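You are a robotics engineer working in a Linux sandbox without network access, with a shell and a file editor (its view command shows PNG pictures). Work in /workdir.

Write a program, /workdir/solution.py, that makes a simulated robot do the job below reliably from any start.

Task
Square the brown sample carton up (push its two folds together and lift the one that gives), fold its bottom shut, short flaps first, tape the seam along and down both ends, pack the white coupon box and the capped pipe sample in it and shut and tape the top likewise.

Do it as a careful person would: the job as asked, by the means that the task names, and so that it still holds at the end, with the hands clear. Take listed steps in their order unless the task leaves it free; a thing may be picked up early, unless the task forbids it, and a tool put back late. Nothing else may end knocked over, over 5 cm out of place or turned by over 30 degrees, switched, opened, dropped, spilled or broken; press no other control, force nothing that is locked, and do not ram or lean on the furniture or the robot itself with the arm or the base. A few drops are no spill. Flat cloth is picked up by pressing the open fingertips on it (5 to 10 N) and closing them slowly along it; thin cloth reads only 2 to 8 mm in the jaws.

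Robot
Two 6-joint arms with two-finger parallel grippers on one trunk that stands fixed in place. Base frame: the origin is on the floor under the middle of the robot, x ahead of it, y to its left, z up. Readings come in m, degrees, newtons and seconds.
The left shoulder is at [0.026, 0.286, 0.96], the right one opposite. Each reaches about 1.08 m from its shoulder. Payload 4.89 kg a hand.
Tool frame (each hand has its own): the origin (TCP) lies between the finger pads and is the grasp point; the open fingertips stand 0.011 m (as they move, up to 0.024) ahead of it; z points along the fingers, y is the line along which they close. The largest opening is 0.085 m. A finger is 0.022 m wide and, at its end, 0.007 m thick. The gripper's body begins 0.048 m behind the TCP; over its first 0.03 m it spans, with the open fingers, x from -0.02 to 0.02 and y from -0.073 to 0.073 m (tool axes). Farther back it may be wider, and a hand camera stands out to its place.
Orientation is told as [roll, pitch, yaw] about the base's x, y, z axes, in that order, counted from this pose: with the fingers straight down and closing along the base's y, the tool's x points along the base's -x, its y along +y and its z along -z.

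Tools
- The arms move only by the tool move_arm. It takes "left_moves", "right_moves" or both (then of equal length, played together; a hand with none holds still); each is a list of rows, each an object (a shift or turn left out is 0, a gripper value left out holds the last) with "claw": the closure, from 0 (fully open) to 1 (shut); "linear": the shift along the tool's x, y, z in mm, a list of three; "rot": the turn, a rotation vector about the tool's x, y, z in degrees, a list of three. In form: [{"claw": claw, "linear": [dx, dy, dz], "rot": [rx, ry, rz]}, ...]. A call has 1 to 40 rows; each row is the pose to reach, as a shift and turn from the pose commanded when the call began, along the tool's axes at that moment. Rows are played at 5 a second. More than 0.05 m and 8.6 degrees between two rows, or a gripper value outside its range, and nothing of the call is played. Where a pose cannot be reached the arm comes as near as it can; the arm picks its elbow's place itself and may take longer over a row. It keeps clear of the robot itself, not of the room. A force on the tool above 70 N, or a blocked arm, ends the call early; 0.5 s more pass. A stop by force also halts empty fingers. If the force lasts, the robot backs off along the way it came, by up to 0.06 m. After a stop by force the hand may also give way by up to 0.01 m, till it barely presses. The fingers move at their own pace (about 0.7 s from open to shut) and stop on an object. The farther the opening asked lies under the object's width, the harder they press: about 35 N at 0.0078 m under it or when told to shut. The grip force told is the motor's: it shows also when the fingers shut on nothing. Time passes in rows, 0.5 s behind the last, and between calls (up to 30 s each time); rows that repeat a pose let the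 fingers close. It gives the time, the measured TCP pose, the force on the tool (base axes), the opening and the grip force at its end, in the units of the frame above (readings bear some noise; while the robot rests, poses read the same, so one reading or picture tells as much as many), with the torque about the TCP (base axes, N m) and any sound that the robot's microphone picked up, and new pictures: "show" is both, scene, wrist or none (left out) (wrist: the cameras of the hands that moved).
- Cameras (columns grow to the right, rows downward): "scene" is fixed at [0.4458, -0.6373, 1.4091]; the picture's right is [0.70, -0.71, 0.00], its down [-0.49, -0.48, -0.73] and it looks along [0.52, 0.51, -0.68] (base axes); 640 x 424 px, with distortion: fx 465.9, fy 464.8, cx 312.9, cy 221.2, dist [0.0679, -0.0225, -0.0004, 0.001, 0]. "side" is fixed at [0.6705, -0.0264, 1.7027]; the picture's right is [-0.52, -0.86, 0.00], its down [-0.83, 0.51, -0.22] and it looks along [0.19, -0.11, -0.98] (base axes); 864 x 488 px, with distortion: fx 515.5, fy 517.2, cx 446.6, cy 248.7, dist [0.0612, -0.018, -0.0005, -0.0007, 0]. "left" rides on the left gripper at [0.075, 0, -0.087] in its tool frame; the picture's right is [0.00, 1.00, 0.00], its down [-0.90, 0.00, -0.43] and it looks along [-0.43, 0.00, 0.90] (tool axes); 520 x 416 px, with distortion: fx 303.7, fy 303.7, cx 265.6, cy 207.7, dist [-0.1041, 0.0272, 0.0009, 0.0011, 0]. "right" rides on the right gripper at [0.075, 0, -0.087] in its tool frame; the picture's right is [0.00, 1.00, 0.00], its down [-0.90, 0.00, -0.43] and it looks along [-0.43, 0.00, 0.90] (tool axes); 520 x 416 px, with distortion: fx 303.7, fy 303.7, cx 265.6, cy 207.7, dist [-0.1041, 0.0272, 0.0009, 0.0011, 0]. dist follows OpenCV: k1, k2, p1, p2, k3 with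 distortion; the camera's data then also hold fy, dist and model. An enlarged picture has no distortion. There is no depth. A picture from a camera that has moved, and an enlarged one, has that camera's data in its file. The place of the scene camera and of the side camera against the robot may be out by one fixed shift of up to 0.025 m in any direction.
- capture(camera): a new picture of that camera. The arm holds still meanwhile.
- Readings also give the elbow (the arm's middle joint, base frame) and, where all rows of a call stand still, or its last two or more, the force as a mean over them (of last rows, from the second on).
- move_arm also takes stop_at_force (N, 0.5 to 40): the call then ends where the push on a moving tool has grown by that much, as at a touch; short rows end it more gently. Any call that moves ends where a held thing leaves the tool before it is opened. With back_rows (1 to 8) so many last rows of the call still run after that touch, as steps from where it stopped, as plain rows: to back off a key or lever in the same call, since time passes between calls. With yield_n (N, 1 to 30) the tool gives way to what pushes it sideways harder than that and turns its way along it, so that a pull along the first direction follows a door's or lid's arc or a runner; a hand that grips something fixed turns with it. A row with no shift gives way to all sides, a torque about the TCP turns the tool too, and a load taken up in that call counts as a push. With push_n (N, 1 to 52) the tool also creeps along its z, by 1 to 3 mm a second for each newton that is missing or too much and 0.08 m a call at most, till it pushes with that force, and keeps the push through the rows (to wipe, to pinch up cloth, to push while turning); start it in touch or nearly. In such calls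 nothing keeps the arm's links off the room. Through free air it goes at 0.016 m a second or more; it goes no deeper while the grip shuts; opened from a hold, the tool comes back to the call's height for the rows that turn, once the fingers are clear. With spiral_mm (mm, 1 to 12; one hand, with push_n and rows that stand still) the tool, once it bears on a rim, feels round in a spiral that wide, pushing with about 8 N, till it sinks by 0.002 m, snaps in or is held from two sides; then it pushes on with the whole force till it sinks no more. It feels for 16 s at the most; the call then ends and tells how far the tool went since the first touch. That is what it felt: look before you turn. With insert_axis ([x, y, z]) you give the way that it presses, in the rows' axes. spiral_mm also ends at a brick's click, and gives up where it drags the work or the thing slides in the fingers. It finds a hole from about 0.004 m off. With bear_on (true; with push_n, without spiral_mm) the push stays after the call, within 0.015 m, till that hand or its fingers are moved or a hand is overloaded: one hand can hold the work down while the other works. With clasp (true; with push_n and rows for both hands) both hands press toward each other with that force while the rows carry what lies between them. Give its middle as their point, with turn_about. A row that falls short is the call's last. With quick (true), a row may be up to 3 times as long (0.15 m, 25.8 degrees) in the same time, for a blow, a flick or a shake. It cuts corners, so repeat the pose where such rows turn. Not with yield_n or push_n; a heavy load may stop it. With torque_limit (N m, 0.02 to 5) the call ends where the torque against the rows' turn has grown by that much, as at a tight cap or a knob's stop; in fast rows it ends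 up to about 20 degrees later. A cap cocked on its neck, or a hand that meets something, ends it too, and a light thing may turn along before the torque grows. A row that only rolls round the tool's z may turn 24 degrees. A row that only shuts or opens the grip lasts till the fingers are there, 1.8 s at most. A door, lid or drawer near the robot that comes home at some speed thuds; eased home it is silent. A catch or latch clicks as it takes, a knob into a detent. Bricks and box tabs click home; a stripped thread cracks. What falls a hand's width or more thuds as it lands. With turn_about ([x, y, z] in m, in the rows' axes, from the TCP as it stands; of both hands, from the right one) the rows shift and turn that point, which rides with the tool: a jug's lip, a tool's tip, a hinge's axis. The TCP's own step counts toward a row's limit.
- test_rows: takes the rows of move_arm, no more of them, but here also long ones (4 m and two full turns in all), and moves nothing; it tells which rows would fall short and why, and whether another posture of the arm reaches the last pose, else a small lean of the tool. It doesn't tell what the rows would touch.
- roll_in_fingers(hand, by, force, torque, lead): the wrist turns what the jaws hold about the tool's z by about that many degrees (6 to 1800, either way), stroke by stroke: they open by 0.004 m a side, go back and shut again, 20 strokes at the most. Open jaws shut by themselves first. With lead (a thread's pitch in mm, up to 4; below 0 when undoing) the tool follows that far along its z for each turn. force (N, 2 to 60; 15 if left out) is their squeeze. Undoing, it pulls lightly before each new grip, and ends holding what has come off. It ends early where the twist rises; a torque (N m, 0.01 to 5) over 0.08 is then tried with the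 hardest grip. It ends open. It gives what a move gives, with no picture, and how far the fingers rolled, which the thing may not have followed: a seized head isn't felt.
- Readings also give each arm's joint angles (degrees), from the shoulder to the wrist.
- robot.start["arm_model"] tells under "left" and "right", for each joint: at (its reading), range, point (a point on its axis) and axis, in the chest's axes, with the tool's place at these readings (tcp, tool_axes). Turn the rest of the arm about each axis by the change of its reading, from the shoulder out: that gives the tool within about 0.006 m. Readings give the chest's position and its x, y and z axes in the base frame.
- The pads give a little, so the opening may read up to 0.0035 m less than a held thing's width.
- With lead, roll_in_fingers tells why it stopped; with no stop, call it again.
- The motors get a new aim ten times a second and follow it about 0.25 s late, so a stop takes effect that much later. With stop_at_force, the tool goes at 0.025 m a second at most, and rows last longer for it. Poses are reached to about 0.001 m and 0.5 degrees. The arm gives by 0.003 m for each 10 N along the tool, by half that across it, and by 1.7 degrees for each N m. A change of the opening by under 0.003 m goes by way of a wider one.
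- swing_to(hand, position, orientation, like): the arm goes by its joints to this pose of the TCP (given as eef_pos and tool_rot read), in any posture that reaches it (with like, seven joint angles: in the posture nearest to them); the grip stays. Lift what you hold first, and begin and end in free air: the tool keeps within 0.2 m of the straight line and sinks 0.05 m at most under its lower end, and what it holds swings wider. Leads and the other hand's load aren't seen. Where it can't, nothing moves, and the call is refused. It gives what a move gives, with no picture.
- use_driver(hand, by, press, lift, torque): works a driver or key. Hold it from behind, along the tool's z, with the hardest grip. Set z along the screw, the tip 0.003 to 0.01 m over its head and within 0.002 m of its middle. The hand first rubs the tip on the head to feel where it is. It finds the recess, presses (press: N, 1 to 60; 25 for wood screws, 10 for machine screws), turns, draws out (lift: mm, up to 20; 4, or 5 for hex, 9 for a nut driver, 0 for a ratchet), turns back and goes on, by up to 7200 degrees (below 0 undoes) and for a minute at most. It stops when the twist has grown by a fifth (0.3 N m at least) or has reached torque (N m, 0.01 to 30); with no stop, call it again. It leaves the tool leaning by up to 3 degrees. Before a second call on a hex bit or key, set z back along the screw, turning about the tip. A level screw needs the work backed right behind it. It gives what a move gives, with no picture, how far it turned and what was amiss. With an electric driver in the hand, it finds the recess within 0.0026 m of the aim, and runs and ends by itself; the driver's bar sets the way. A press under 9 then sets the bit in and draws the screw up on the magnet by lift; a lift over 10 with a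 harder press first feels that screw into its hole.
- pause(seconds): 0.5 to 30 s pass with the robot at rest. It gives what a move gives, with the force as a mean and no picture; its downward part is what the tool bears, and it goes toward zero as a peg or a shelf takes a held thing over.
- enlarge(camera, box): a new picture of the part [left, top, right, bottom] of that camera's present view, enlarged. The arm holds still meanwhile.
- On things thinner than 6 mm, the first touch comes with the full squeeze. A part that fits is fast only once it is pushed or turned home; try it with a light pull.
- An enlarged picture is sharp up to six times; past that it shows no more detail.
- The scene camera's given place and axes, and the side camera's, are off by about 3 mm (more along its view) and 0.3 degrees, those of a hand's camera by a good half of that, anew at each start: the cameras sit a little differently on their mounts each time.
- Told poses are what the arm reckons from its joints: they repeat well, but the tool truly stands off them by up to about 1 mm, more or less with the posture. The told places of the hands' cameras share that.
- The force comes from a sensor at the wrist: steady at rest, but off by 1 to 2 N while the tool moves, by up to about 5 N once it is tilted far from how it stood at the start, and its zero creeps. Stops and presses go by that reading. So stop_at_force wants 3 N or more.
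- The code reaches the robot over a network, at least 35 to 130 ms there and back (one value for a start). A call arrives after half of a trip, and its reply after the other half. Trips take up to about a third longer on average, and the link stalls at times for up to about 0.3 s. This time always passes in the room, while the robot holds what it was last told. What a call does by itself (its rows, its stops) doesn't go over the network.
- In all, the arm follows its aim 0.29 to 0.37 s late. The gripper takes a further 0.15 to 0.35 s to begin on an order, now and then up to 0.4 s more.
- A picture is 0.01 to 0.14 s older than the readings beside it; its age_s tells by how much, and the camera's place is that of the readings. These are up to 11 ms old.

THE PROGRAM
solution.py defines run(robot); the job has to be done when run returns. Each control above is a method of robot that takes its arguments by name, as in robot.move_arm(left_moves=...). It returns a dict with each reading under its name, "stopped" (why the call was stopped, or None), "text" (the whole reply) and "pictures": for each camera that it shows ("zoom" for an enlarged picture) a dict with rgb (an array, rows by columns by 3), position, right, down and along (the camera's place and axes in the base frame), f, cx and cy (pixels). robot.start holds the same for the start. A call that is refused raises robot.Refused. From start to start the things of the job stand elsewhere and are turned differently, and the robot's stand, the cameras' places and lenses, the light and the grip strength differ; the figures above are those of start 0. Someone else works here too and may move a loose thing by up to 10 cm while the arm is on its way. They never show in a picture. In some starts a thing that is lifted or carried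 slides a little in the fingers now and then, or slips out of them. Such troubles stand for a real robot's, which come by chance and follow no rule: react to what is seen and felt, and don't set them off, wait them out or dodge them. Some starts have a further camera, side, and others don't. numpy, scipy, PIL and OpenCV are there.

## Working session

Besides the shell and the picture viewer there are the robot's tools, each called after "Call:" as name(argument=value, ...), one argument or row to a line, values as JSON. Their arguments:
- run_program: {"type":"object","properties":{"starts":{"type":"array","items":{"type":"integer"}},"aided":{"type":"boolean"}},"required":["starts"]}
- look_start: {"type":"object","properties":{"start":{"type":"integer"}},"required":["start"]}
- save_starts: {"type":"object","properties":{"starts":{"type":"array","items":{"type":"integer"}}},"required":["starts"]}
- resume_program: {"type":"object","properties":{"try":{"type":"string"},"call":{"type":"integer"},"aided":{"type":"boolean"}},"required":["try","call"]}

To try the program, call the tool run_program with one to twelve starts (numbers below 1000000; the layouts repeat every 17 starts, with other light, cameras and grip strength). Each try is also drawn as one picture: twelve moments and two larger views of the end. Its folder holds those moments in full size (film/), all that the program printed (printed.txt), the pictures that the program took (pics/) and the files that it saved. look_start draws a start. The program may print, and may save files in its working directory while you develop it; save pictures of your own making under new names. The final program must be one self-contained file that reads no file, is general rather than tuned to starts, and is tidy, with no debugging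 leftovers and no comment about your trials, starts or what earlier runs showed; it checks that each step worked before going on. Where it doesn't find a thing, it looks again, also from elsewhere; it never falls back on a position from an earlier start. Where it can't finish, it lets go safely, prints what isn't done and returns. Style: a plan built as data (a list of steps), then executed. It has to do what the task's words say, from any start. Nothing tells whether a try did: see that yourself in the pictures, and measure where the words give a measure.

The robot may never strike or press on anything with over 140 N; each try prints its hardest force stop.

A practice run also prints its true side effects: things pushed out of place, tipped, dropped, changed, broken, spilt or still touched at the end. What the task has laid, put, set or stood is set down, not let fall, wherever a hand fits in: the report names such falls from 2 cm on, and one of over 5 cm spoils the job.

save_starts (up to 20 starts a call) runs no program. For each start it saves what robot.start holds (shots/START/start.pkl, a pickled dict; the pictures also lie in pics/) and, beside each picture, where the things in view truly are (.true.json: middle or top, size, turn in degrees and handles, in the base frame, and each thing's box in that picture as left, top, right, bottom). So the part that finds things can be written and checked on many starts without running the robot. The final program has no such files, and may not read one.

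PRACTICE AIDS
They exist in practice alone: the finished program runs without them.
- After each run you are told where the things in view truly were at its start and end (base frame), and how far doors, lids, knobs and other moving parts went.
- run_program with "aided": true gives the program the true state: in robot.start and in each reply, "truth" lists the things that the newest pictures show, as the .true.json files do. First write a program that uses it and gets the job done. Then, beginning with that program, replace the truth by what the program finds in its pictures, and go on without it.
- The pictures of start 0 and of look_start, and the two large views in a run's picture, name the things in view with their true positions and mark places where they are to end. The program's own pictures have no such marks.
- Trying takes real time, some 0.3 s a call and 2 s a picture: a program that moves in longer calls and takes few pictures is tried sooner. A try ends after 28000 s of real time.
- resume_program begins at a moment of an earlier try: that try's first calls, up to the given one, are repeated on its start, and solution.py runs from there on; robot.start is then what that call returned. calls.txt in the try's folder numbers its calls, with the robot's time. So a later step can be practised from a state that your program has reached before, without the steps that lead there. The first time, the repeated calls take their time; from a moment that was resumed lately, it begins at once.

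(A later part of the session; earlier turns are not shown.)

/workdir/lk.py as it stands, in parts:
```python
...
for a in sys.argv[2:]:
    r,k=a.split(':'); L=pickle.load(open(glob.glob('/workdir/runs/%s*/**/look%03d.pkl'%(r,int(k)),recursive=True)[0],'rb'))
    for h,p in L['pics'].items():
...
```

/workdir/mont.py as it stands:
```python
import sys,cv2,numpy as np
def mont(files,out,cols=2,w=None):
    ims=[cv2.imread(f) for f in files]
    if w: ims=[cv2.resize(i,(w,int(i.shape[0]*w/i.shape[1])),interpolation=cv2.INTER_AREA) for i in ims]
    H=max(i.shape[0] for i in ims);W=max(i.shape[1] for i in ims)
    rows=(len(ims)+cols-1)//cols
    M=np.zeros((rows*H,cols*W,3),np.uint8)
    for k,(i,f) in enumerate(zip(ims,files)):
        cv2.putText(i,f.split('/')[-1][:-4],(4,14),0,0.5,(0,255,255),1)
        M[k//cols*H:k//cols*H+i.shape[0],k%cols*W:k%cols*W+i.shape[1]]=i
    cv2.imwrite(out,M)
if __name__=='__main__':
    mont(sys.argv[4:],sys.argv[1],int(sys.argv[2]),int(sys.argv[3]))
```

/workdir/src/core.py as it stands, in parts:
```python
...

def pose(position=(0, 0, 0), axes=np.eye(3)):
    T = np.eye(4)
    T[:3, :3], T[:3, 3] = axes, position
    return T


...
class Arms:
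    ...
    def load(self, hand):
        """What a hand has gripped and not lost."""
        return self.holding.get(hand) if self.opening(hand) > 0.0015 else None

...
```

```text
truly, at the start (base frame, m): white coupon box middle [0.692, 0.123, 0.756], turned -117.0 degrees; brown sample carton inside top [0.735, -0.071, 0.818], turned -112.0 degrees; capped pipe sample middle [0.913, 0.104, 0.762], turned 90.0 degrees; brown sample carton back bottom flap middle [0.639, -0.193, 0.751], turned to 0.0 degrees (shut 90.0, open 0.0); brown sample carton right bottom flap middle [0.629, -0.227, 0.744], turned to -0.0 degrees (shut 90.0, open 0.0); brown sample carton back wall middle [0.721, -0.226, 0.751], turned to 178.0 degrees (shut 90.0, open 0.0); brown sample carton right wall middle [0.708, -0.259, 0.744], turned to 2.0 degrees (shut 90.0, open 0.0); brown sample carton right top flap middle [0.787, -0.291, 0.744], turned to -0.0 degrees (shut 90.0, open 0.0); brown sample carton back top flap middle [0.803, -0.259, 0.751], turned to 0.0 degrees (shut 90.0, open 0.0); brown sample carton front bottom flap middle [0.694, -0.054, 0.742], turned to 0.0 degrees (shut 90.0, open 0.0); brown sample carton left bottom flap middle [0.711, -0.023, 0.748], turned to 0.0 degrees (shut 90.0, open 0.0); brown sample carton left wall middle [0.79, -0.055, 0.748], turned to 2.0 degrees (shut 90.0, open 0.0); brown sample carton front top flap middle [0.859, -0.12, 0.742], turned to 0.0 degrees (shut 90.0, open 0.0); red tape gun middle [0.839, -0.435, 0.769], turned 26.0 degrees; brown sample carton left top flap middle [0.869, -0.086, 0.748], turned to 0.0 degrees (shut 90.0, open 0.0)
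truly, at the end (base frame, m): brown sample carton middle [0.722, 0.026, 0.792], turned 2.0 degrees; white coupon box middle [0.729, -0.093, 0.763], turned 4.0 degrees; brown sample carton inside top [0.724, -0.051, 0.748], turned 2.0 degrees; capped pipe sample middle [0.726, -0.014, 0.765], turned -67.0 degrees; brown sample carton front top flap middle [0.723, -0.012, 0.843], turned to 90.4 degrees (shut 90.0, open 0.0); brown sample carton back top flap middle [0.73, -0.089, 0.843], turned to 90.2 degrees (shut 90.0, open 0.0); brown sample carton left top flap middle [0.653, -0.052, 0.838], turned to 92.2 degrees (shut 90.0, open 0.0); brown sample carton back wall middle [0.732, -0.127, 0.792], turned to 92.1 degrees (shut 90.0, open 0.0); brown sample carton right top flap middle [0.8, -0.05, 0.837], turned to 92.5 degrees (shut 90.0, open 0.0); brown sample carton left wall middle [0.615, -0.054, 0.792], turned to 87.9 degrees (shut 90.0, open 0.0)
truly, parts that move: brown sample carton back bottom flap turns from 90 (shut) to 0 (open) degrees: 0 at the start, 0 to 90.4 on the way, 90 at the end; brown sample carton right bottom flap turns from 90 (shut) to 0 (open) degrees: -0 at the start, -0.3 to 171.6 on the way, 89.7 at the end; brown sample carton back wall turns from 90 (shut) to 0 (open) degrees: 178 at the start, 45 to 178 on the way, 92.1 at the end; brown sample carton right wall turns from 90 (shut) to 0 (open) degrees: 2 at the start, 2 to 135 on the way, 87.9 at the end; brown sample carton right top flap turns from 90 (shut) to 0 (open) degrees: -0 at the start, -0 to 170.5 on the way, 92.5 at the end; brown sample carton back top flap turns from 90 (shut) to 0 (open) degrees: 0 at the start, 0 to 90.4 on the way, 90.2 at the end; brown sample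 carton front bottom flap turns from 90 (shut) to 0 (open) degrees: 0 at the start, 0 to 90.4 on the way, 90 at the end; brown sample carton left bottom flap turns from 90 (shut) to 0 (open) degrees: 0 at the start, -2.6 to 168.1 on the way, 89.7 at the end
Trouble at 'make room': the left fingers stand 0.0000 m apart, not 0.0500 m
Trouble at 'make room': a sample still lies in the way
The carton is packed, shut and taped.

start 128: the program ran to its end; ended at 1036 s after 478 calls; force stops 0; side effects: none; picture: runs/060_start128/film.png
truly, at the start (base frame, m): brown sample carton middle [0.849, -0.163, 0.742], turned -103.0 degrees; white coupon box middle [0.785, 0.046, 0.756], turned -173.0 degrees; brown sample carton inside top [0.805, -0.153, 0.818], turned -103.0 degrees; capped pipe sample middle [0.803, 0.13, 0.762], turned -56.0 degrees; brown sample carton back bottom flap middle [0.729, -0.29, 0.751], turned to 0.0 degrees (shut 90.0, open 0.0); brown sample carton back wall middle [0.816, -0.309, 0.751], turned to 178.0 degrees (shut 90.0, open 0.0); brown sample carton front bottom flap middle [0.762, -0.144, 0.742], turned to 0.0 degrees (shut 90.0, open 0.0); brown sample carton back top flap middle [0.902, -0.329, 0.751], turned to 0.0 degrees (shut 90.0, open 0.0); brown sample carton left bottom flap middle [0.773, -0.11, 0.748], turned to 0.0 degrees (shut 90.0, open 0.0); brown sample carton left wall middle [0.856, -0.129, 0.748], turned to 2.0 degrees (shut 90.0, open 0.0); brown sample carton front top flap middle [0.935, -0.182, 0.742], turned to 0.0 degrees (shut 90.0, open 0.0); brown sample carton left top flap middle [0.939, -0.147, 0.748], turned to 0.0 degrees (shut 90.0, open 0.0); red tape gun middle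 [0.808, -0.608, 0.769], turned 22.0 degrees
truly, at the end (base frame, m): brown sample carton middle [0.726, 0.024, 0.792], turned 2.0 degrees; white coupon box middle [0.729, -0.092, 0.763], turned 3.0 degrees; brown sample carton inside top [0.728, -0.053, 0.748], turned 2.0 degrees; capped pipe sample middle [0.726, -0.012, 0.765], turned 151.0 degrees; brown sample carton back top flap middle [0.734, -0.091, 0.843], turned to 90.1 degrees (shut 90.0, open 0.0); brown sample carton front top flap middle [0.727, -0.014, 0.843], turned to 90.4 degrees (shut 90.0, open 0.0); brown sample carton left top flap middle [0.657, -0.053, 0.839], turned to 90.9 degrees (shut 90.0, open 0.0); brown sample carton back wall middle [0.735, -0.129, 0.792], turned to 92.3 degrees (shut 90.0, open 0.0); brown sample carton right top flap middle [0.804, -0.052, 0.838], turned to 91.9 degrees (shut 90.0, open 0.0); brown sample carton left wall middle [0.619, -0.056, 0.792], turned to 87.7 degrees (shut 90.0, open 0.0)
truly, parts that move: brown sample carton back bottom flap turns from 90 (shut) to 0 (open) degrees: 0 at the start, 0 to 90.4 on the way, 90 at the end; brown sample carton back wall turns from 90 (shut) to 0 (open) degrees: 178 at the start, 45 to 178 on the way, 92.3 at the end; brown sample carton front bottom flap turns from 90 (shut) to 0 (open) degrees: 0 at the start, -0.2 to 90.4 on the way, 90 at the end; brown sample carton back top flap turns from 90 (shut) to 0 (open) degrees: 0 at the start, -0.1 to 90.4 on the way, 90.1 at the end; brown sample carton left bottom flap turns from 90 (shut) to 0 (open) degrees: 0 at the start, -2.3 to 172 on the way, 89.7 at the end; brown sample carton left wall turns from 90 (shut) to 0 (open) degrees: 2 at the start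, 2 to 135 on the way, 87.7 at the end; brown sample carton front top flap turns from 90 (shut) to 0 (open) degrees: 0 at the start, -0.1 to 90.4 on the way, 90.4 at the end; brown sample carton left top flap turns from 90 (shut) to 0 (open) degrees: 0 at the start, 0 to 168 on the way, 90.9 at the end
Trouble at 'pack the coupon box': a move ended early: stopped in row 2 (left hand): the force on the tool changed by as much as was asked; the commanded pose now lies on the row's line, as far along as the tool got
Trouble at 'pack the coupon box': the coupon box does not show in the carton
Trouble at 'tape the top': a move ended early: stopped in row 10 (right hand): the held thing left the tool; the commanded pose is now the measured one
Trouble at 'tape the top': the carton does not have the shape that it should
The carton is packed, shut and taped.

start 129: the program ran to its end; ended at 897 s after 420 calls; force stops 0; side effects: none; picture: runs/060_start129/film.png
truly, at the start (base frame, m): brown sample carton middle [0.746, -0.197, 0.742], turned -102.0 degrees; white coupon box middle [0.67, 0.033, 0.756], turned -72.0 degrees; brown sample carton inside top [0.703, -0.188, 0.818], turned -102.0 degrees; capped pipe sample middle [0.762, 0.198, 0.762], turned -94.0 degrees; brown sample carton back bottom flap middle [0.628, -0.325, 0.751], turned to 0.0 degrees (shut 90.0, open 0.0); brown sample carton right bottom flap middle [0.625, -0.361, 0.744], turned to -0.0 degrees (shut 90.0, open 0.0); brown sample carton back wall middle [0.715, -0.344, 0.751], turned to 178.0 degrees (shut 90.0, open 0.0); brown sample carton right wall middle [0.708, -0.378, 0.744], turned to 2.0 degrees (shut 90.0, open 0.0); brown sample carton right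 top flap middle [0.791, -0.396, 0.744], turned to -0.0 degrees (shut 90.0, open 0.0); brown sample carton back top flap middle [0.802, -0.362, 0.751], turned to 0.0 degrees (shut 90.0, open 0.0); brown sample carton front bottom flap middle [0.659, -0.179, 0.742], turned to 0.0 degrees (shut 90.0, open 0.0); brown sample carton left bottom flap middle [0.671, -0.145, 0.748], turned to 0.0 degrees (shut 90.0, open 0.0); brown sample carton left wall middle [0.754, -0.163, 0.748], turned to 2.0 degrees (shut 90.0, open 0.0); brown sample carton front top flap middle [0.833, -0.216, 0.742], turned to 0.0 degrees (shut 90.0, open 0.0); brown sample carton left top flap middle [0.837, -0.181, 0.748], turned to 0.0 degrees (shut 90.0, open 0.0); red tape gun middle [0.886, -0.567, 0.769], turned -9.0 degrees
truly, at the end (base frame, m): brown sample carton middle [0.723, 0.025, 0.792], turned 2.0 degrees; white coupon box middle [0.729, -0.093, 0.763], turned -178.0 degrees; brown sample carton inside top [0.725, -0.051, 0.748], turned 2.0 degrees; capped pipe sample middle [0.726, -0.018, 0.765], turned 104.0 degrees; brown sample carton front top flap middle [0.724, -0.013, 0.843], turned to 90.4 degrees (shut 90.0, open 0.0); brown sample carton back top flap middle [0.731, -0.09, 0.843], turned to 90.1 degrees (shut 90.0, open 0.0); brown sample carton left top flap middle [0.654, -0.052, 0.839], turned to 90.3 degrees (shut 90.0, open 0.0); brown sample carton back wall middle [0.732, -0.128, 0.792], turned to 92.1 degrees (shut 90.0, open 0.0); brown sample carton right top flap middle [0.801, -0.051, 0.838], turned to 91.9 degrees (shut 90.0, open 0.0); brown sample carton left wall middle [0.616, -0.055, 0.792], turned to 87.9 degrees (shut 90.0, open 0.0)
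truly, parts that move: brown sample carton back bottom flap turns from 90 (shut) to 0 (open) degrees: 0 at the start, 0 to 90.4 on the way, 90 at the end; brown sample carton right bottom flap turns from 90 (shut) to 0 (open) degrees: -0 at the start, -0.7 to 168.8 on the way, 89.7 at the end; brown sample carton back wall turns from 90 (shut) to 0 (open) degrees: 178 at the start, 45 to 178 on the way, 92.1 at the end; brown sample carton right wall turns from 90 (shut) to 0 (open) degrees: 2 at the start, 2 to 135 on the way, 87.9 at the end; brown sample carton right top flap turns from 90 (shut) to 0 (open) degrees: -0 at the start, -0.3 to 169.6 on the way, 91.9 at the end; brown sample carton back top flap turns from 90 (shut) to 0 (open) degrees: 0 at the start, -0.1 to 90.4 on the way, 90.1 at the end; brown sample carton front bottom flap turns from 90 (shut) to 0 (open) degrees: 0 at the start, -0.8 to 90.4 on the way, 90 at the end; brown sample carton left bottom flap turns from 90 (shut) to 0 (open) degrees: 0 at the start, -3.5 to 168.3 on the way, 89.7 at the end
Trouble at 'make room': the left fingers stand 0.0000 m apart, not 0.0500 m
Trouble at 'make room': a sample still lies in the way
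The carton is packed, shut and taped.

start 130: the program ran to its end; ended at 941 s after 440 calls; force stops 0; side effects: none; picture: runs/060_start130/film.png
truly, at the start (base frame, m): brown sample carton middle [0.848, -0.18, 0.742], turned -99.0 degrees; white coupon box middle [0.879, 0.112, 0.756], turned 18.0 degrees; brown sample carton inside top [0.804, -0.173, 0.818], turned -99.0 degrees; capped pipe sample middle [0.854, -0.012, 0.762], turned -84.0 degrees; brown sample carton right bottom flap middle [0.735, -0.349, 0.744], turned to -0.0 degrees (shut 90.0, open 0.0); brown sample carton back bottom flap middle [0.737, -0.314, 0.751], turned to 0.0 degrees (shut 90.0, open 0.0); brown sample carton back wall middle [0.825, -0.328, 0.751], turned to 178.0 degrees (shut 90.0, open 0.0); red tape gun middle [0.834, -0.586, 0.769], turned 10.0 degrees; brown sample carton back top flap middle [0.913, -0.341, 0.751], turned to 0.0 degrees (shut 90.0, open 0.0); brown sample carton front bottom flap middle [0.76, -0.166, 0.742], turned to 0.0 degrees (shut 90.0, open 0.0)
truly, at the end (base frame, m): brown sample carton middle [0.724, 0.027, 0.792], turned 1.0 degrees; white coupon box middle [0.726, -0.086, 0.763], turned -178.0 degrees; brown sample carton inside top [0.726, -0.05, 0.748], turned 1.0 degrees; capped pipe sample middle [0.725, -0.009, 0.765], turned 118.0 degrees; brown sample carton front top flap middle [0.725, -0.011, 0.843], turned to 90.4 degrees (shut 90.0, open 0.0); brown sample carton back top flap middle [0.73, -0.089, 0.843], turned to 90.1 degrees (shut 90.0, open 0.0); brown sample carton left top flap middle [0.654, -0.051, 0.837], turned to 92.6 degrees (shut 90.0, open 0.0); brown sample carton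 back wall middle [0.73, -0.127, 0.792], turned to 91.3 degrees (shut 90.0, open 0.0); brown sample carton right top flap middle [0.801, -0.049, 0.838], turned to 91.5 degrees (shut 90.0, open 0.0); brown sample carton left wall middle [0.615, -0.052, 0.792], turned to 88.7 degrees (shut 90.0, open 0.0)
truly, parts that move: brown sample carton right bottom flap turns from 90 (shut) to 0 (open) degrees: -0 at the start, -0.2 to 166.7 on the way, 89.7 at the end; brown sample carton back bottom flap turns from 90 (shut) to 0 (open) degrees: 0 at the start, 0 to 90.4 on the way, 90 at the end; brown sample carton back wall turns from 90 (shut) to 0 (open) degrees: 178 at the start, 45 to 178 on the way, 91.3 at the end; brown sample carton back top flap turns from 90 (shut) to 0 (open) degrees: 0 at the start, -0.4 to 90.4 on the way, 90.1 at the end; brown sample carton front bottom flap turns from 90 (shut) to 0 (open) degrees: 0 at the start, -0.2 to 90.5 on the way, 90 at the end; brown sample carton right wall turns from 90 (shut) to 0 (open) degrees: 2 at the start, 2 to 135 on the way, 88.7 at the end; brown sample carton left bottom flap turns from 90 (shut) to 0 (open) degrees: 0 at the start, -2.6 to 172 on the way, 89.7 at the end; brown sample carton left wall turns from 90 (shut) to 0 (open) degrees: 2 at the start, 2 to 135 on the way, 88.7 at the end
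Trouble at 'make room': a move ended early: stopped in row 2 (left hand): the force on the tool changed by as much as was asked; the commanded pose now lies on the row's line, as far along as the tool got
Trouble at 'make room': a sample still lies in the way
The carton is packed, shut and taped.

start 131: the program ran to its end; ended at 917 s after 417 calls; force stops 0; side effects: none; picture: runs/060_start131/film.png
truly, at the start (base frame, m): brown sample carton middle [0.809, -0.096, 0.742], turned -108.0 degrees; white coupon box middle [0.85, 0.141, 0.756], turned -101.0 degrees; brown sample carton inside top [0.767, -0.082, 0.818], turned -108.0 degrees; capped pipe sample middle [0.734, 0.128, 0.762], turned -92.0 degrees; brown sample carton back bottom flap middle [0.679, -0.211, 0.751], turned to 0.0 degrees (shut 90.0, open 0.0); brown sample carton right bottom flap middle [0.671, -0.245, 0.744], turned to -0.0 degrees (shut 90.0, open 0.0); brown sample carton front bottom flap middle [0.725, -0.068, 0.742], turned to 0.0 degrees (shut 90.0, open 0.0); brown sample carton back wall middle [0.763, -0.238, 0.751], turned to 178.0 degrees (shut 90.0, open 0.0); brown sample carton right wall middle [0.752, -0.272, 0.744], turned to 2.0 degrees (shut 90.0, open 0.0); brown sample carton left bottom flap middle [0.739, -0.036, 0.748], turned to 0.0 degrees (shut 90.0, open 0.0); brown sample carton left wall middle [0.82, -0.062, 0.748], turned to 2.0 degrees (shut 90.0, open 0.0)
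truly, at the end (base frame, m): brown sample carton middle [0.722, 0.022, 0.792], turned 1.0 degrees; white coupon box middle [0.726, -0.087, 0.763], turned -179.0 degrees; brown sample carton inside top [0.724, -0.055, 0.748], turned 1.0 degrees; capped pipe sample middle [0.726, -0.019, 0.765], turned 107.0 degrees; brown sample carton back top flap middle [0.729, -0.094, 0.843], turned to 90.1 degrees (shut 90.0, open 0.0); brown sample carton front top flap middle [0.723, -0.017, 0.843], turned to 90.4 degrees (shut 90.0, open 0.0); brown sample carton left top flap middle [0.653, -0.055, 0.839], turned to 90.9 degrees (shut 90.0, open 0.0); brown sample carton back wall middle [0.73, -0.132, 0.792], turned to 92.1 degrees (shut 90.0, open 0.0); brown sample carton right top flap middle [0.8, -0.055, 0.838], turned to 92.0 degrees (shut 90.0, open 0.0); brown sample carton left wall middle [0.614, -0.057, 0.792], turned to 87.9 degrees (shut 90.0, open 0.0)
truly, parts that move: brown sample carton back bottom flap turns from 90 (shut) to 0 (open) degrees: 0 at the start, 0 to 90.5 on the way, 90 at the end; brown sample carton right bottom flap turns from 90 (shut) to 0 (open) degrees: -0 at the start, -0.4 to 172 on the way, 89.7 at the end; brown sample carton front bottom flap turns from 90 (shut) to 0 (open) degrees: 0 at the start, -0.1 to 90.4 on the way, 90 at the end; brown sample carton back wall turns from 90 (shut) to 0 (open) degrees: 178 at the start, 45 to 178 on the way, 92.1 at the end; brown sample carton right wall turns from 90 (shut) to 0 (open) degrees: 2 at the start, 2 to 135 on the way, 87.9 at the end; brown sample carton left bottom flap turns from 90 (shut) to 0 (open) degrees: 0 at the start, -2.3 to 165.7 on the way, 89.7 at the end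; brown sample carton left wall turns from 90 (shut) to 0 (open) degrees: 2 at the start, 2 to 135 on the way, 87.9 at the end; brown sample carton right top flap turns from 90 (shut) to 0 (open) degrees: -0 at the start, -0 to 169.6 on the way, 92 at the end
The carton is packed, shut and taped.

start 132: the program ran to its end; ended at 1010 s after 477 calls; force stops 0; side effects: none; picture: runs/060_start132/film.png
truly, at the start (base frame, m): brown sample carton middle [0.8, -0.063, 0.742], turned -61.0 degrees; white coupon box middle [0.753, 0.143, 0.756], turned -20.0 degrees; brown sample carton inside top [0.761, -0.084, 0.818], turned -61.0 degrees; capped pipe sample middle [0.769, 0.312, 0.762], turned -158.0 degrees; brown sample carton left bottom flap middle [0.709, -0.073, 0.748], turned to 0.0 degrees (shut 90.0, open 0.0); brown sample carton front bottom flap middle [0.723, -0.106, 0.742], turned to 0.0 degrees (shut 90.0, open 0.0); brown sample carton back bottom flap middle [0.795, -0.237, 0.751], turned to 0.0 degrees (shut 90.0, open 0.0); brown sample carton left wall middle [0.783, -0.032, 0.748], turned to 2.0 degrees (shut 90.0, open 0.0); brown sample carton back wall middle [0.873, -0.194, 0.751], turned to 178.0 degrees (shut 90.0, open 0.0); brown sample carton left top flap middle [0.858, 0.009, 0.748], turned to 0.0 degrees (shut 90.0, open 0.0); brown sample carton front top flap middle [0.878, -0.02, 0.742], turned to 0.0 degrees (shut 90.0, open 0.0)
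truly, at the end (base frame, m): brown sample carton middle [0.721, 0.024, 0.792], turned 1.0 degrees; white coupon box middle [0.726, -0.092, 0.763], turned -179.0 degrees; brown sample carton inside top [0.722, -0.052, 0.748], turned 1.0 degrees; capped pipe sample middle [0.723, -0.015, 0.765], turned 34.0 degrees; brown sample carton front top flap middle [0.722, -0.014, 0.843], turned to 90.4 degrees (shut 90.0, open 0.0); brown sample carton back top flap middle [0.729, -0.091, 0.843], turned to 90.1 degrees (shut 90.0, open 0.0); brown sample carton left top flap middle [0.651, -0.053, 0.838], turned to 91.2 degrees (shut 90.0, open 0.0); brown sample carton back wall middle [0.73, -0.129, 0.792], turned to 92.1 degrees (shut 90.0, open 0.0); brown sample carton right top flap middle [0.799, -0.052, 0.837], turned to 92.9 degrees (shut 90.0, open 0.0); brown sample carton left wall middle [0.613, -0.055, 0.792], turned to 87.9 degrees (shut 90.0, open 0.0)
truly, parts that move: brown sample carton left bottom flap turns from 90 (shut) to 0 (open) degrees: 0 at the start, -3.8 to 169.1 on the way, 89.7 at the end; brown sample carton front bottom flap turns from 90 (shut) to 0 (open) degrees: 0 at the start, -0.5 to 90.4 on the way, 90 at the end; brown sample carton back bottom flap turns from 90 (shut) to 0 (open) degrees: 0 at the start, 0 to 90.4 on the way, 90 at the end; brown sample carton left wall turns from 90 (shut) to 0 (open) degrees: 2 at the start, 2 to 135 on the way, 87.9 at the end; brown sample carton back wall turns from 90 (shut) to 0 (open) degrees: 178 at the start, 45 to 178 on the way, 92.1 at the end; brown sample carton left top flap turns from 90 (shut) to 0 (open) degrees: 0 at the start, 0 to 167.2 on the way, 91.2 at the end; brown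 sample carton front top flap turns from 90 (shut) to 0 (open) degrees: 0 at the start, -0.1 to 90.4 on the way, 90.4 at the end; brown sample carton right bottom flap turns from 90 (shut) to 0 (open) degrees: -0 at the start, -1.1 to 169.7 on the way, 89.7 at the end
Trouble at 'make room': the left fingers stand 0.0000 m apart, not 0.0500 m
Trouble at 'make room': a sample still lies in the way
Trouble at 'tape the bottom': a move ended early: stopped in row 10 (right hand): the held thing left the tool; the commanded pose is now the measured one
Trouble at 'tape the bottom': the tape is not cut off
Trouble at 'tape the top': the tape gun has slipped in the fingers
Trouble at 'tape the top': the carton does not have the shape that it should
The carton is packed, shut and taped.

start 133: the program ran to its end; ended at 885 s after 414 calls; force stops 0; side effects: none; picture: runs/060_start133/film.png
truly, at the start (base frame, m): brown sample carton middle [0.815, 0.071, 0.742], turned -84.0 degrees; white coupon box middle [0.946, 0.244, 0.756], turned 60.0 degrees; brown sample carton inside top [0.771, 0.067, 0.818], turned -84.0 degrees; capped pipe sample middle [0.801, 0.246, 0.762], turned 120.0 degrees; brown sample carton back bottom flap middle [0.741, -0.087, 0.751], turned to 0.0 degrees (shut 90.0, open 0.0); brown sample carton back wall middle [0.83, -0.078, 0.751], turned to 178.0 degrees (shut 90.0, open 0.0); red tape gun middle [0.824, -0.308, 0.769], turned 11.0 degrees; brown sample carton front bottom flap middle [0.727, 0.063, 0.742], turned to 0.0 degrees (shut 90.0, open 0.0); brown sample carton left bottom flap middle [0.727, 0.098, 0.748], turned to 0.0 degrees (shut 90.0, open 0.0)
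truly, at the end (base frame, m): brown sample carton middle [0.726, 0.033, 0.792], turned 0.0 degrees; white coupon box middle [0.726, -0.081, 0.763], turned -179.0 degrees; brown sample carton inside top [0.726, -0.043, 0.748], turned 0.0 degrees; capped pipe sample middle [0.726, 0.0, 0.765], turned -43.0 degrees; brown sample carton back top flap middle [0.729, -0.082, 0.843], turned to 90.1 degrees (shut 90.0, open 0.0); brown sample carton left top flap middle [0.654, -0.043, 0.838], turned to 91.6 degrees (shut 90.0, open 0.0); brown sample carton front top flap middle [0.726, -0.005, 0.843], turned to 90.4 degrees (shut 90.0, open 0.0); brown sample carton right top flap middle [0.801, -0.044, 0.838], turned to 91.1 degrees (shut 90.0, open 0.0); brown sample carton back wall middle [0.729, -0.12, 0.792], turned to 91.1 degrees (shut 90.0, open 0.0); brown sample carton left wall middle [0.616, -0.044, 0.792], turned to 88.9 degrees (shut 90.0, open 0.0); brown sample carton left bottom flap middle [0.654, -0.043, 0.745], turned to 89.7 degrees (shut 90.0, open 0.0); brown sample carton right wall middle [0.839, -0.043, 0.792], turned to 88.9 degrees (shut 90.0, open 0.0); brown sample carton back bottom flap middle [0.729, -0.082, 0.742], turned to 90.0 degrees (shut 90.0, open 0.0); brown sample carton front bottom flap middle [0.726, -0.005, 0.742], turned to 90.0 degrees (shut 90.0, open 0.0)
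truly, parts that move: brown sample carton back bottom flap turns from 90 (shut) to 0 (open) degrees: 0 at the start, 0 to 90.5 on the way, 90 at the end; brown sample carton back wall turns from 90 (shut) to 0 (open) degrees: 178 at the start, 45 to 178 on the way, 91.1 at the end; brown sample carton front bottom flap turns from 90 (shut) to 0 (open) degrees: 0 at the start, -0.8 to 90.5 on the way, 90 at the end; brown sample carton left bottom flap turns from 90 (shut) to 0 (open) degrees: 0 at the start, -2.8 to 171.3 on the way, 89.7 at the end; brown sample carton left wall turns from 90 (shut) to 0 (open) degrees: 2 at the start, 2 to 135 on the way, 88.9 at the end; brown sample carton left top flap turns from 90 (shut) to 0 (open) degrees: 0 at the start, 0 to 168.5 on the way, 91.6 at the end; brown sample carton front top flap turns from 90 (shut) to 0 (open) degrees: 0 at the start, 0 to 90.4 on the way, 90.4 at the end; brown sample carton right bottom flap turns from 90 (shut) to 0 (open) degrees: -0 at the start, -0.5 to 167.3 on the way, 89.7 at the end
The carton is packed, shut and taped.

start 134: the program ran to its end; ended at 964 s after 438 calls; force stops 0; side effects: none; picture: runs/060_start134/film.png
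truly, at the start (base frame, m): brown sample carton middle [0.767, -0.012, 0.742], turned -89.0 degrees; white coupon box middle [0.801, 0.162, 0.756], turned 93.0 degrees; brown sample carton inside top [0.723, -0.013, 0.818], turned -89.0 degrees; capped pipe sample middle [0.658, 0.127, 0.762], turned -108.0 degrees; brown sample carton back bottom flap middle [0.68, -0.163, 0.751], turned to 0.0 degrees (shut 90.0, open 0.0); brown sample carton right bottom flap middle [0.684, -0.198, 0.744], turned to -0.0 degrees (shut 90.0, open 0.0); brown sample carton front bottom flap middle [0.678, -0.013, 0.742], turned to 0.0 degrees (shut 90.0, open 0.0); brown sample carton left bottom flap middle [0.682, 0.022, 0.748], turned to 0.0 degrees (shut 90.0, open 0.0); brown sample carton back wall middle [0.769, -0.162, 0.751], turned to 178.0 degrees (shut 90.0, open 0.0); brown sample carton right wall middle [0.769, -0.198, 0.744], turned to 2.0 degrees (shut 90.0, open 0.0); brown sample carton left wall middle [0.767, 0.023, 0.748], turned to 2.0 degrees (shut 90.0, open 0.0); brown sample carton left top flap middle [0.852, 0.024, 0.748], turned to 0.0 degrees (shut 90.0, open 0.0)
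truly, at the end (base frame, m): brown sample carton middle [0.723, 0.025, 0.792], turned 1.0 degrees; white coupon box middle [0.73, -0.087, 0.763], turned 2.0 degrees; brown sample carton inside top [0.725, -0.052, 0.748], turned 1.0 degrees; capped pipe sample middle [0.728, -0.011, 0.765], turned 93.0 degrees; brown sample carton front top flap middle [0.724, -0.013, 0.843], turned to 90.4 degrees (shut 90.0, open 0.0); brown sample carton back top flap middle [0.732, -0.09, 0.843], turned to 90.1 degrees (shut 90.0, open 0.0); brown sample carton left top flap middle [0.654, -0.052, 0.838], turned to 91.7 degrees (shut 90.0, open 0.0); brown sample carton back wall middle [0.732, -0.128, 0.792], turned to 92.2 degrees (shut 90.0, open 0.0); brown sample carton right top flap middle [0.802, -0.051, 0.838], turned to 92.4 degrees (shut 90.0, open 0.0); brown sample carton left wall middle [0.616, -0.054, 0.792], turned to 87.8 degrees (shut 90.0, open 0.0)
truly, parts that move: brown sample carton back bottom flap turns from 90 (shut) to 0 (open) degrees: 0 at the start, 0 to 90.4 on the way, 90 at the end; brown sample carton right bottom flap turns from 90 (shut) to 0 (open) degrees: -0 at the start, -0.3 to 169.1 on the way, 89.7 at the end; brown sample carton front bottom flap turns from 90 (shut) to 0 (open) degrees: 0 at the start, -0.7 to 90.4 on the way, 90 at the end; brown sample carton left bottom flap turns from 90 (shut) to 0 (open) degrees: 0 at the start, -3.3 to 169.9 on the way, 89.7 at the end; brown sample carton back wall turns from 90 (shut) to 0 (open) degrees: 178 at the start, 45 to 178 on the way, 92.2 at the end; brown sample carton right wall turns from 90 (shut) to 0 (open) degrees: 2 at the start, 2 to 135 on the way, 87.8 at the end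; brown sample carton left wall turns from 90 (shut) to 0 (open) degrees: 2 at the start, 2 to 135 on the way, 87.8 at the end; brown sample carton left top flap turns from 90 (shut) to 0 (open) degrees: 0 at the start, 0 to 168.5 on the way, 91.7 at the end
Trouble at 'make room': the left fingers stand 0.0000 m apart, not 0.0500 m
Trouble at 'make room': a sample still lies in the way
The carton is packed, shut and taped.

start 135: the program ran to its end; ended at 992 s after 445 calls; force stops 0; side effects: none; picture: runs/060_start135/film.png
truly, at the start (base frame, m): brown sample carton middle [0.762, 0.065, 0.742], turned -68.0 degrees; white coupon box middle [0.812, 0.238, 0.756], turned 10.0 degrees; brown sample carton inside top [0.721, 0.049, 0.818], turned -68.0 degrees; capped pipe sample middle [0.707, 0.239, 0.762], turned -34.0 degrees; brown sample carton back bottom flap middle [0.735, -0.107, 0.751], turned to 0.0 degrees (shut 90.0, open 0.0); brown sample carton front bottom flap middle [0.68, 0.032, 0.742], turned to 0.0 degrees (shut 90.0, open 0.0); brown sample carton left bottom flap middle [0.67, 0.067, 0.748], turned to 0.0 degrees (shut 90.0, open 0.0); brown sample carton right bottom flap middle [0.752, -0.138, 0.744], turned to -0.0 degrees (shut 90.0, open 0.0); brown sample carton back wall middle [0.818, -0.074, 0.751], turned to 178.0 degrees (shut 90.0, open 0.0); brown sample carton left wall middle [0.749, 0.098, 0.748], turned to 2.0 degrees (shut 90.0, open 0.0); brown sample carton right wall middle [0.831, -0.107, 0.744], turned to 2.0 degrees (shut 90.0, open 0.0); brown sample carton left top flap middle [0.828, 0.129, 0.748], turned to 0.0 degrees (shut 90.0, open 0.0); brown sample carton front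 top flap middle [0.845, 0.098, 0.742], turned to 0.0 degrees (shut 90.0, open 0.0); brown sample carton back top flap middle [0.9, -0.041, 0.751], turned to 0.0 degrees (shut 90.0, open 0.0)
truly, at the end (base frame, m): brown sample carton middle [0.723, 0.028, 0.792], turned 1.0 degrees; white coupon box middle [0.727, -0.086, 0.763], turned -179.0 degrees; brown sample carton inside top [0.724, -0.049, 0.748], turned 1.0 degrees; capped pipe sample middle [0.726, -0.008, 0.765], turned 157.0 degrees; brown sample carton back top flap middle [0.729, -0.088, 0.843], turned to 90.2 degrees (shut 90.0, open 0.0); brown sample carton left top flap middle [0.653, -0.05, 0.838], turned to 91.6 degrees (shut 90.0, open 0.0); brown sample carton front top flap middle [0.723, -0.01, 0.843], turned to 90.4 degrees (shut 90.0, open 0.0); brown sample carton back wall middle [0.73, -0.126, 0.792], turned to 91.6 degrees (shut 90.0, open 0.0); brown sample carton right top flap middle [0.8, -0.048, 0.837], turned to 92.7 degrees (shut 90.0, open 0.0); brown sample carton left wall middle [0.614, -0.051, 0.792], turned to 88.4 degrees (shut 90.0, open 0.0)
truly, parts that move: brown sample carton back bottom flap turns from 90 (shut) to 0 (open) degrees: 0 at the start, 0 to 90.4 on the way, 90 at the end; brown sample carton front bottom flap turns from 90 (shut) to 0 (open) degrees: 0 at the start, -0.3 to 90.4 on the way, 90 at the end; brown sample carton left bottom flap turns from 90 (shut) to 0 (open) degrees: 0 at the start, -3.3 to 169.2 on the way, 89.7 at the end; brown sample carton right bottom flap turns from 90 (shut) to 0 (open) degrees: -0 at the start, -0.9 to 169 on the way, 89.7 at the end; brown sample carton back wall turns from 90 (shut) to 0 (open) degrees: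 178 at the start, 45 to 178 on the way, 91.6 at the end; brown sample carton left wall turns from 90 (shut) to 0 (open) degrees: 2 at the start, 2 to 135 on the way, 88.4 at the end; brown sample carton right wall turns from 90 (shut) to 0 (open) degrees: 2 at the start, 2 to 135 on the way, 88.4 at the end; brown sample carton left top flap turns from 90 (shut) to 0 (open) degrees: 0 at the start, 0 to 166.5 on the way, 91.6 at the end
Trouble at 'tape the bottom': the gun's handle does not show in the hand
The carton is packed, shut and taped.
```

```bash
cd /workdir
ls runs/060_start132/film | tail -5; ls runs/060_start132/pics | wc -l; cat cm.py; for s in 124 125 126 127 128 129 130 131 132 133 134 135; do ls runs/060_start$s/pics/*right.png | tail -1; done > /tmp/l.txt; python3 mont.py v/a.png 4 440 $(cat /tmp/l.txt)
```

```text
07_427s.png
08_607s.png
09_754s.png
10_890s.png
11_1010s.png
218
import sys,os,re
d='runs/'+sys.argv[1]
calls=[l.split() for l in open(d+'/calls.txt')]
pics=sorted(f for f in os.listdir(d+'/pics') if f.endswith('png') and not f.startswith('000'))
caps=[c for c in calls if c[3]=='capture']
m={c[0]:p for c,p in zip(caps,pics)}
print(' '.join(f"{c[0]}:{c[1]}{'' if c[3]=='move_arm' else '('+m.get(c[0],c[3])[:5]+')'}" for c in calls if int(sys.argv[2])<=int(c[0])<=int(sys.argv[3])))
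```

View /workdir/v/a.png

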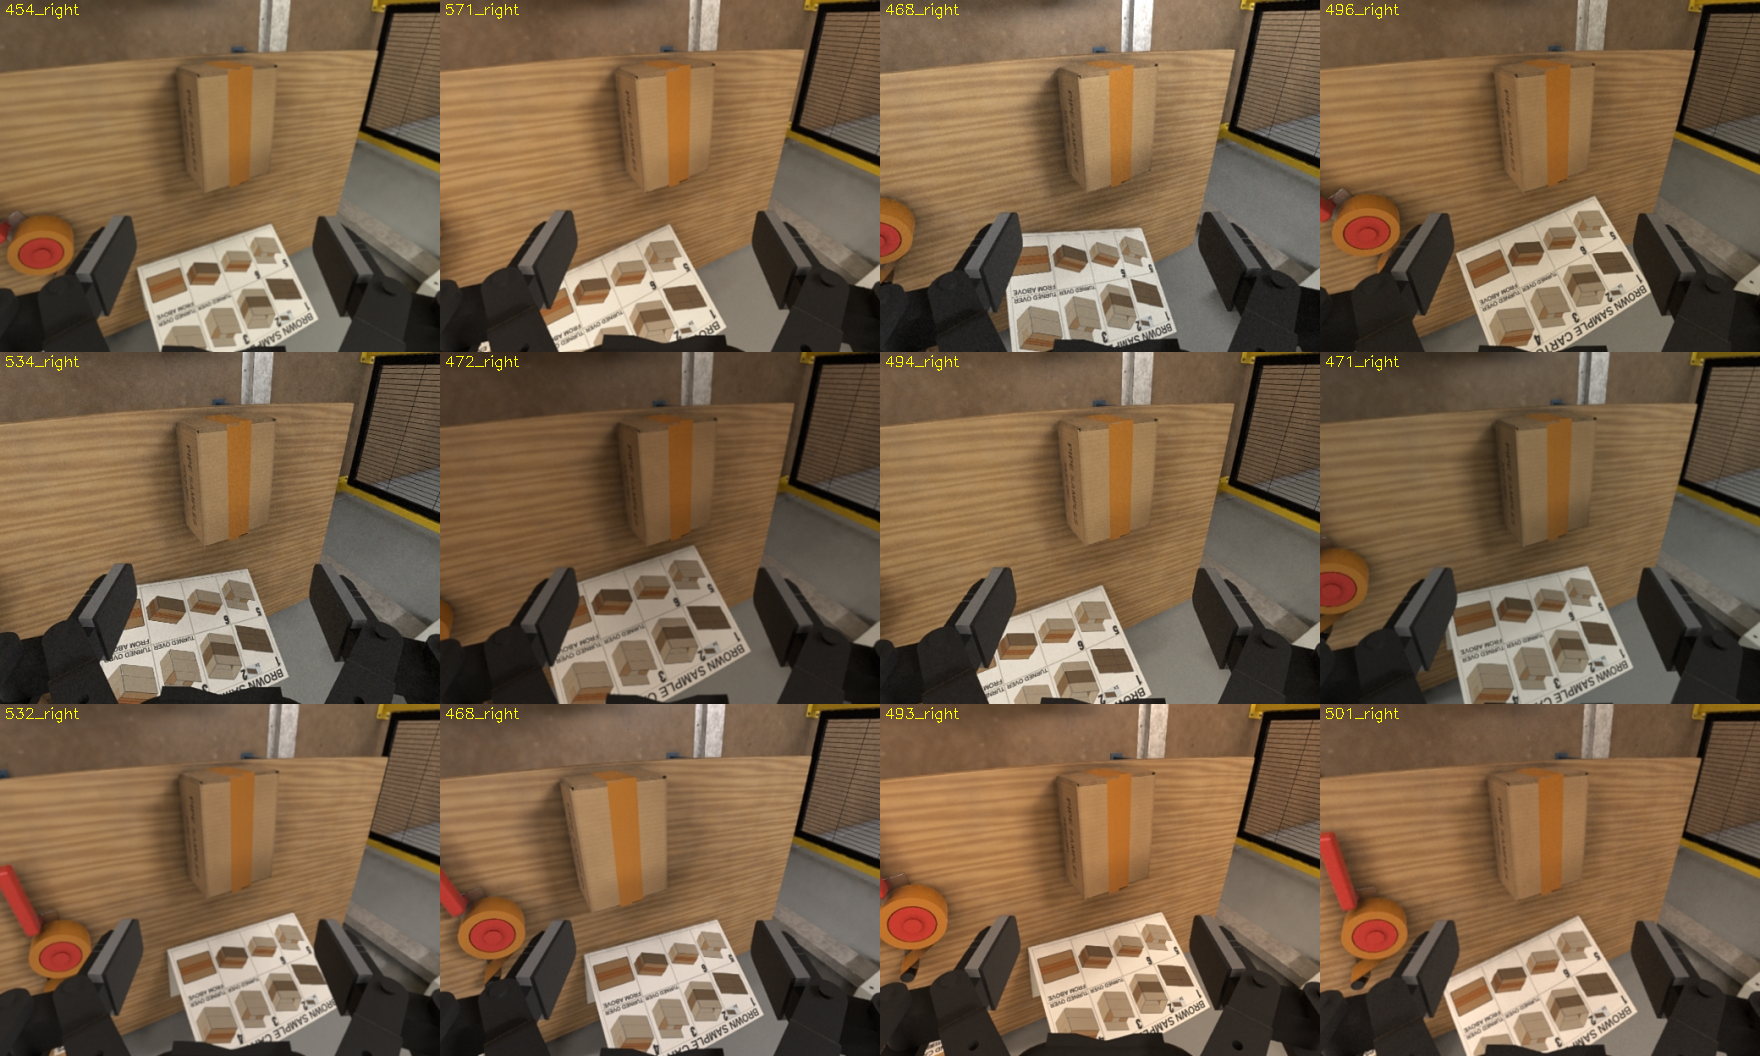

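View /workdir/runs/060_start132/film.png

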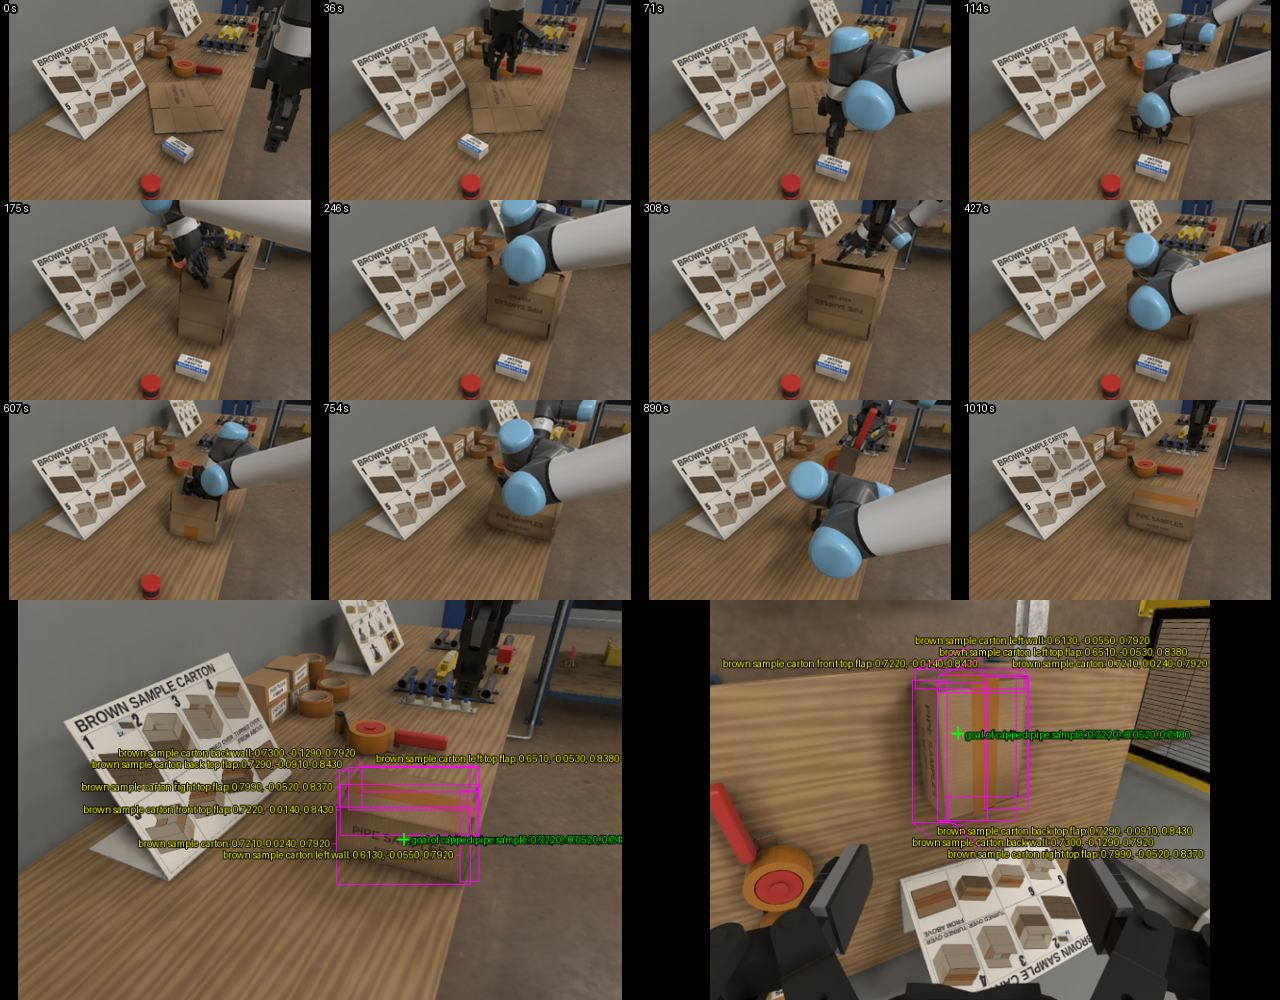

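```bash
cd /workdir && cat > ends.py <<'E'
# ends.py runprefix -> v/a.png : per run the last near/far lookout of bottom and top
import sys,glob,json,cv2,numpy as np
rows=[]
for d in sorted(glob.glob('runs/%s*'%sys.argv[1])):
    fs=sorted(f for f in glob.glob(d+'/pics/*.json') if 'true' not in f); J=[json.load(open(f)) for f in fs]
    far=[i for i,j in enumerate(J) if i>4 and j['position'][0]>0.85 and abs(j['right'][1]+0.866)<0.08 and abs(j['position'][1])<0.25]
    ims=[]
    for sel in ([i for i in far if J[i]['position'][2]>1.03],[i for i in far if J[i]['position'][2]<=1.03]):
        for i in ((sel[-1]-1,sel[-1]) if sel else (0,0)):
            im=cv2.resize(cv2.imread(fs[i][:-4]+'png')[:330,40:480],(232,174)); cv2.putText(im,d[-3:]+' '+fs[i].split('/')[-1][:3],(3,12),0,.4,(0,255,255)); ims.append(im)
    rows.append(np.hstack(ims))
rows+=[rows[0]*0]*(len(rows)%2)
cv2.imwrite('v/a.png',np.vstack([np.hstack(rows[i:i+2]) for i in range(0,len(rows),2)]))
E
python3 ends.py 060; python3 cm.py 060_start132 105 215
```

```text
105:221.3 106:227.5 107:229.6 108:230.7 109:232.8 110:232.9(139_l) 111:233.8(140_r) 112:238.3 113:241.4 114:246.5 115:250.4 116:252.6 117:254.5 118:255.6 119:259.1 120:259.2(150_l) 121:260.0(151_r) 122:262.1 123:264.5 124:264.5(155_r) 125:265.3(156_r) 126:269.8 127:269.9(158_r) 128:273.4 129:276.9 130:279.0 131:279.1(163_r) 132:282.5 133:284.6 134:286.4 135:287.3 136:288.6 137:289.6 138:292.3 139:293.2 140:294.5 141:294.6(174_l) 142:295.3(175_r) 143:297.4 144:299.7 145:299.8(178_r) 146:300.6(179_r) 147:304.9 148:305.0(181_r) 149:308.4 150:311.9 151:314.3 152:314.3(186_r) 153:320.2 154:320.3(188_r) 155:323.9 156:327.2 157:328.5 158:332.6 159:332.6(194_r) 160:340.5 161:342.2 162:343.5 163:344.9 164:346.2 165:347.9 166:349.6 167:351.3 168:353.5 169:353.5(205_r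) 170:356.0 171:357.3 172:358.6 173:359.9 174:361.7 175:363.4 176:365.1 177:366.8 178:368.6 179:371.5 180:372.4 181:375.1 182:377.6 183:380.2 184:381.5 185:384.0 186:385.3 187:387.8 188:390.4 189:391.7 190:394.2 191:395.5 192:398.3 193:399.8 194:401.1 195:402.4 196:403.8 197:405.1 198:406.4 199:407.7 200:409.1 201:411.9 202:413.2 203:414.5 204:415.8 205:417.1 206:418.5 207:419.8 208:421.3 209:422.9 210:424.4 211:426.1 212:427.4 213:428.7 214:430.7 215:434.5
```

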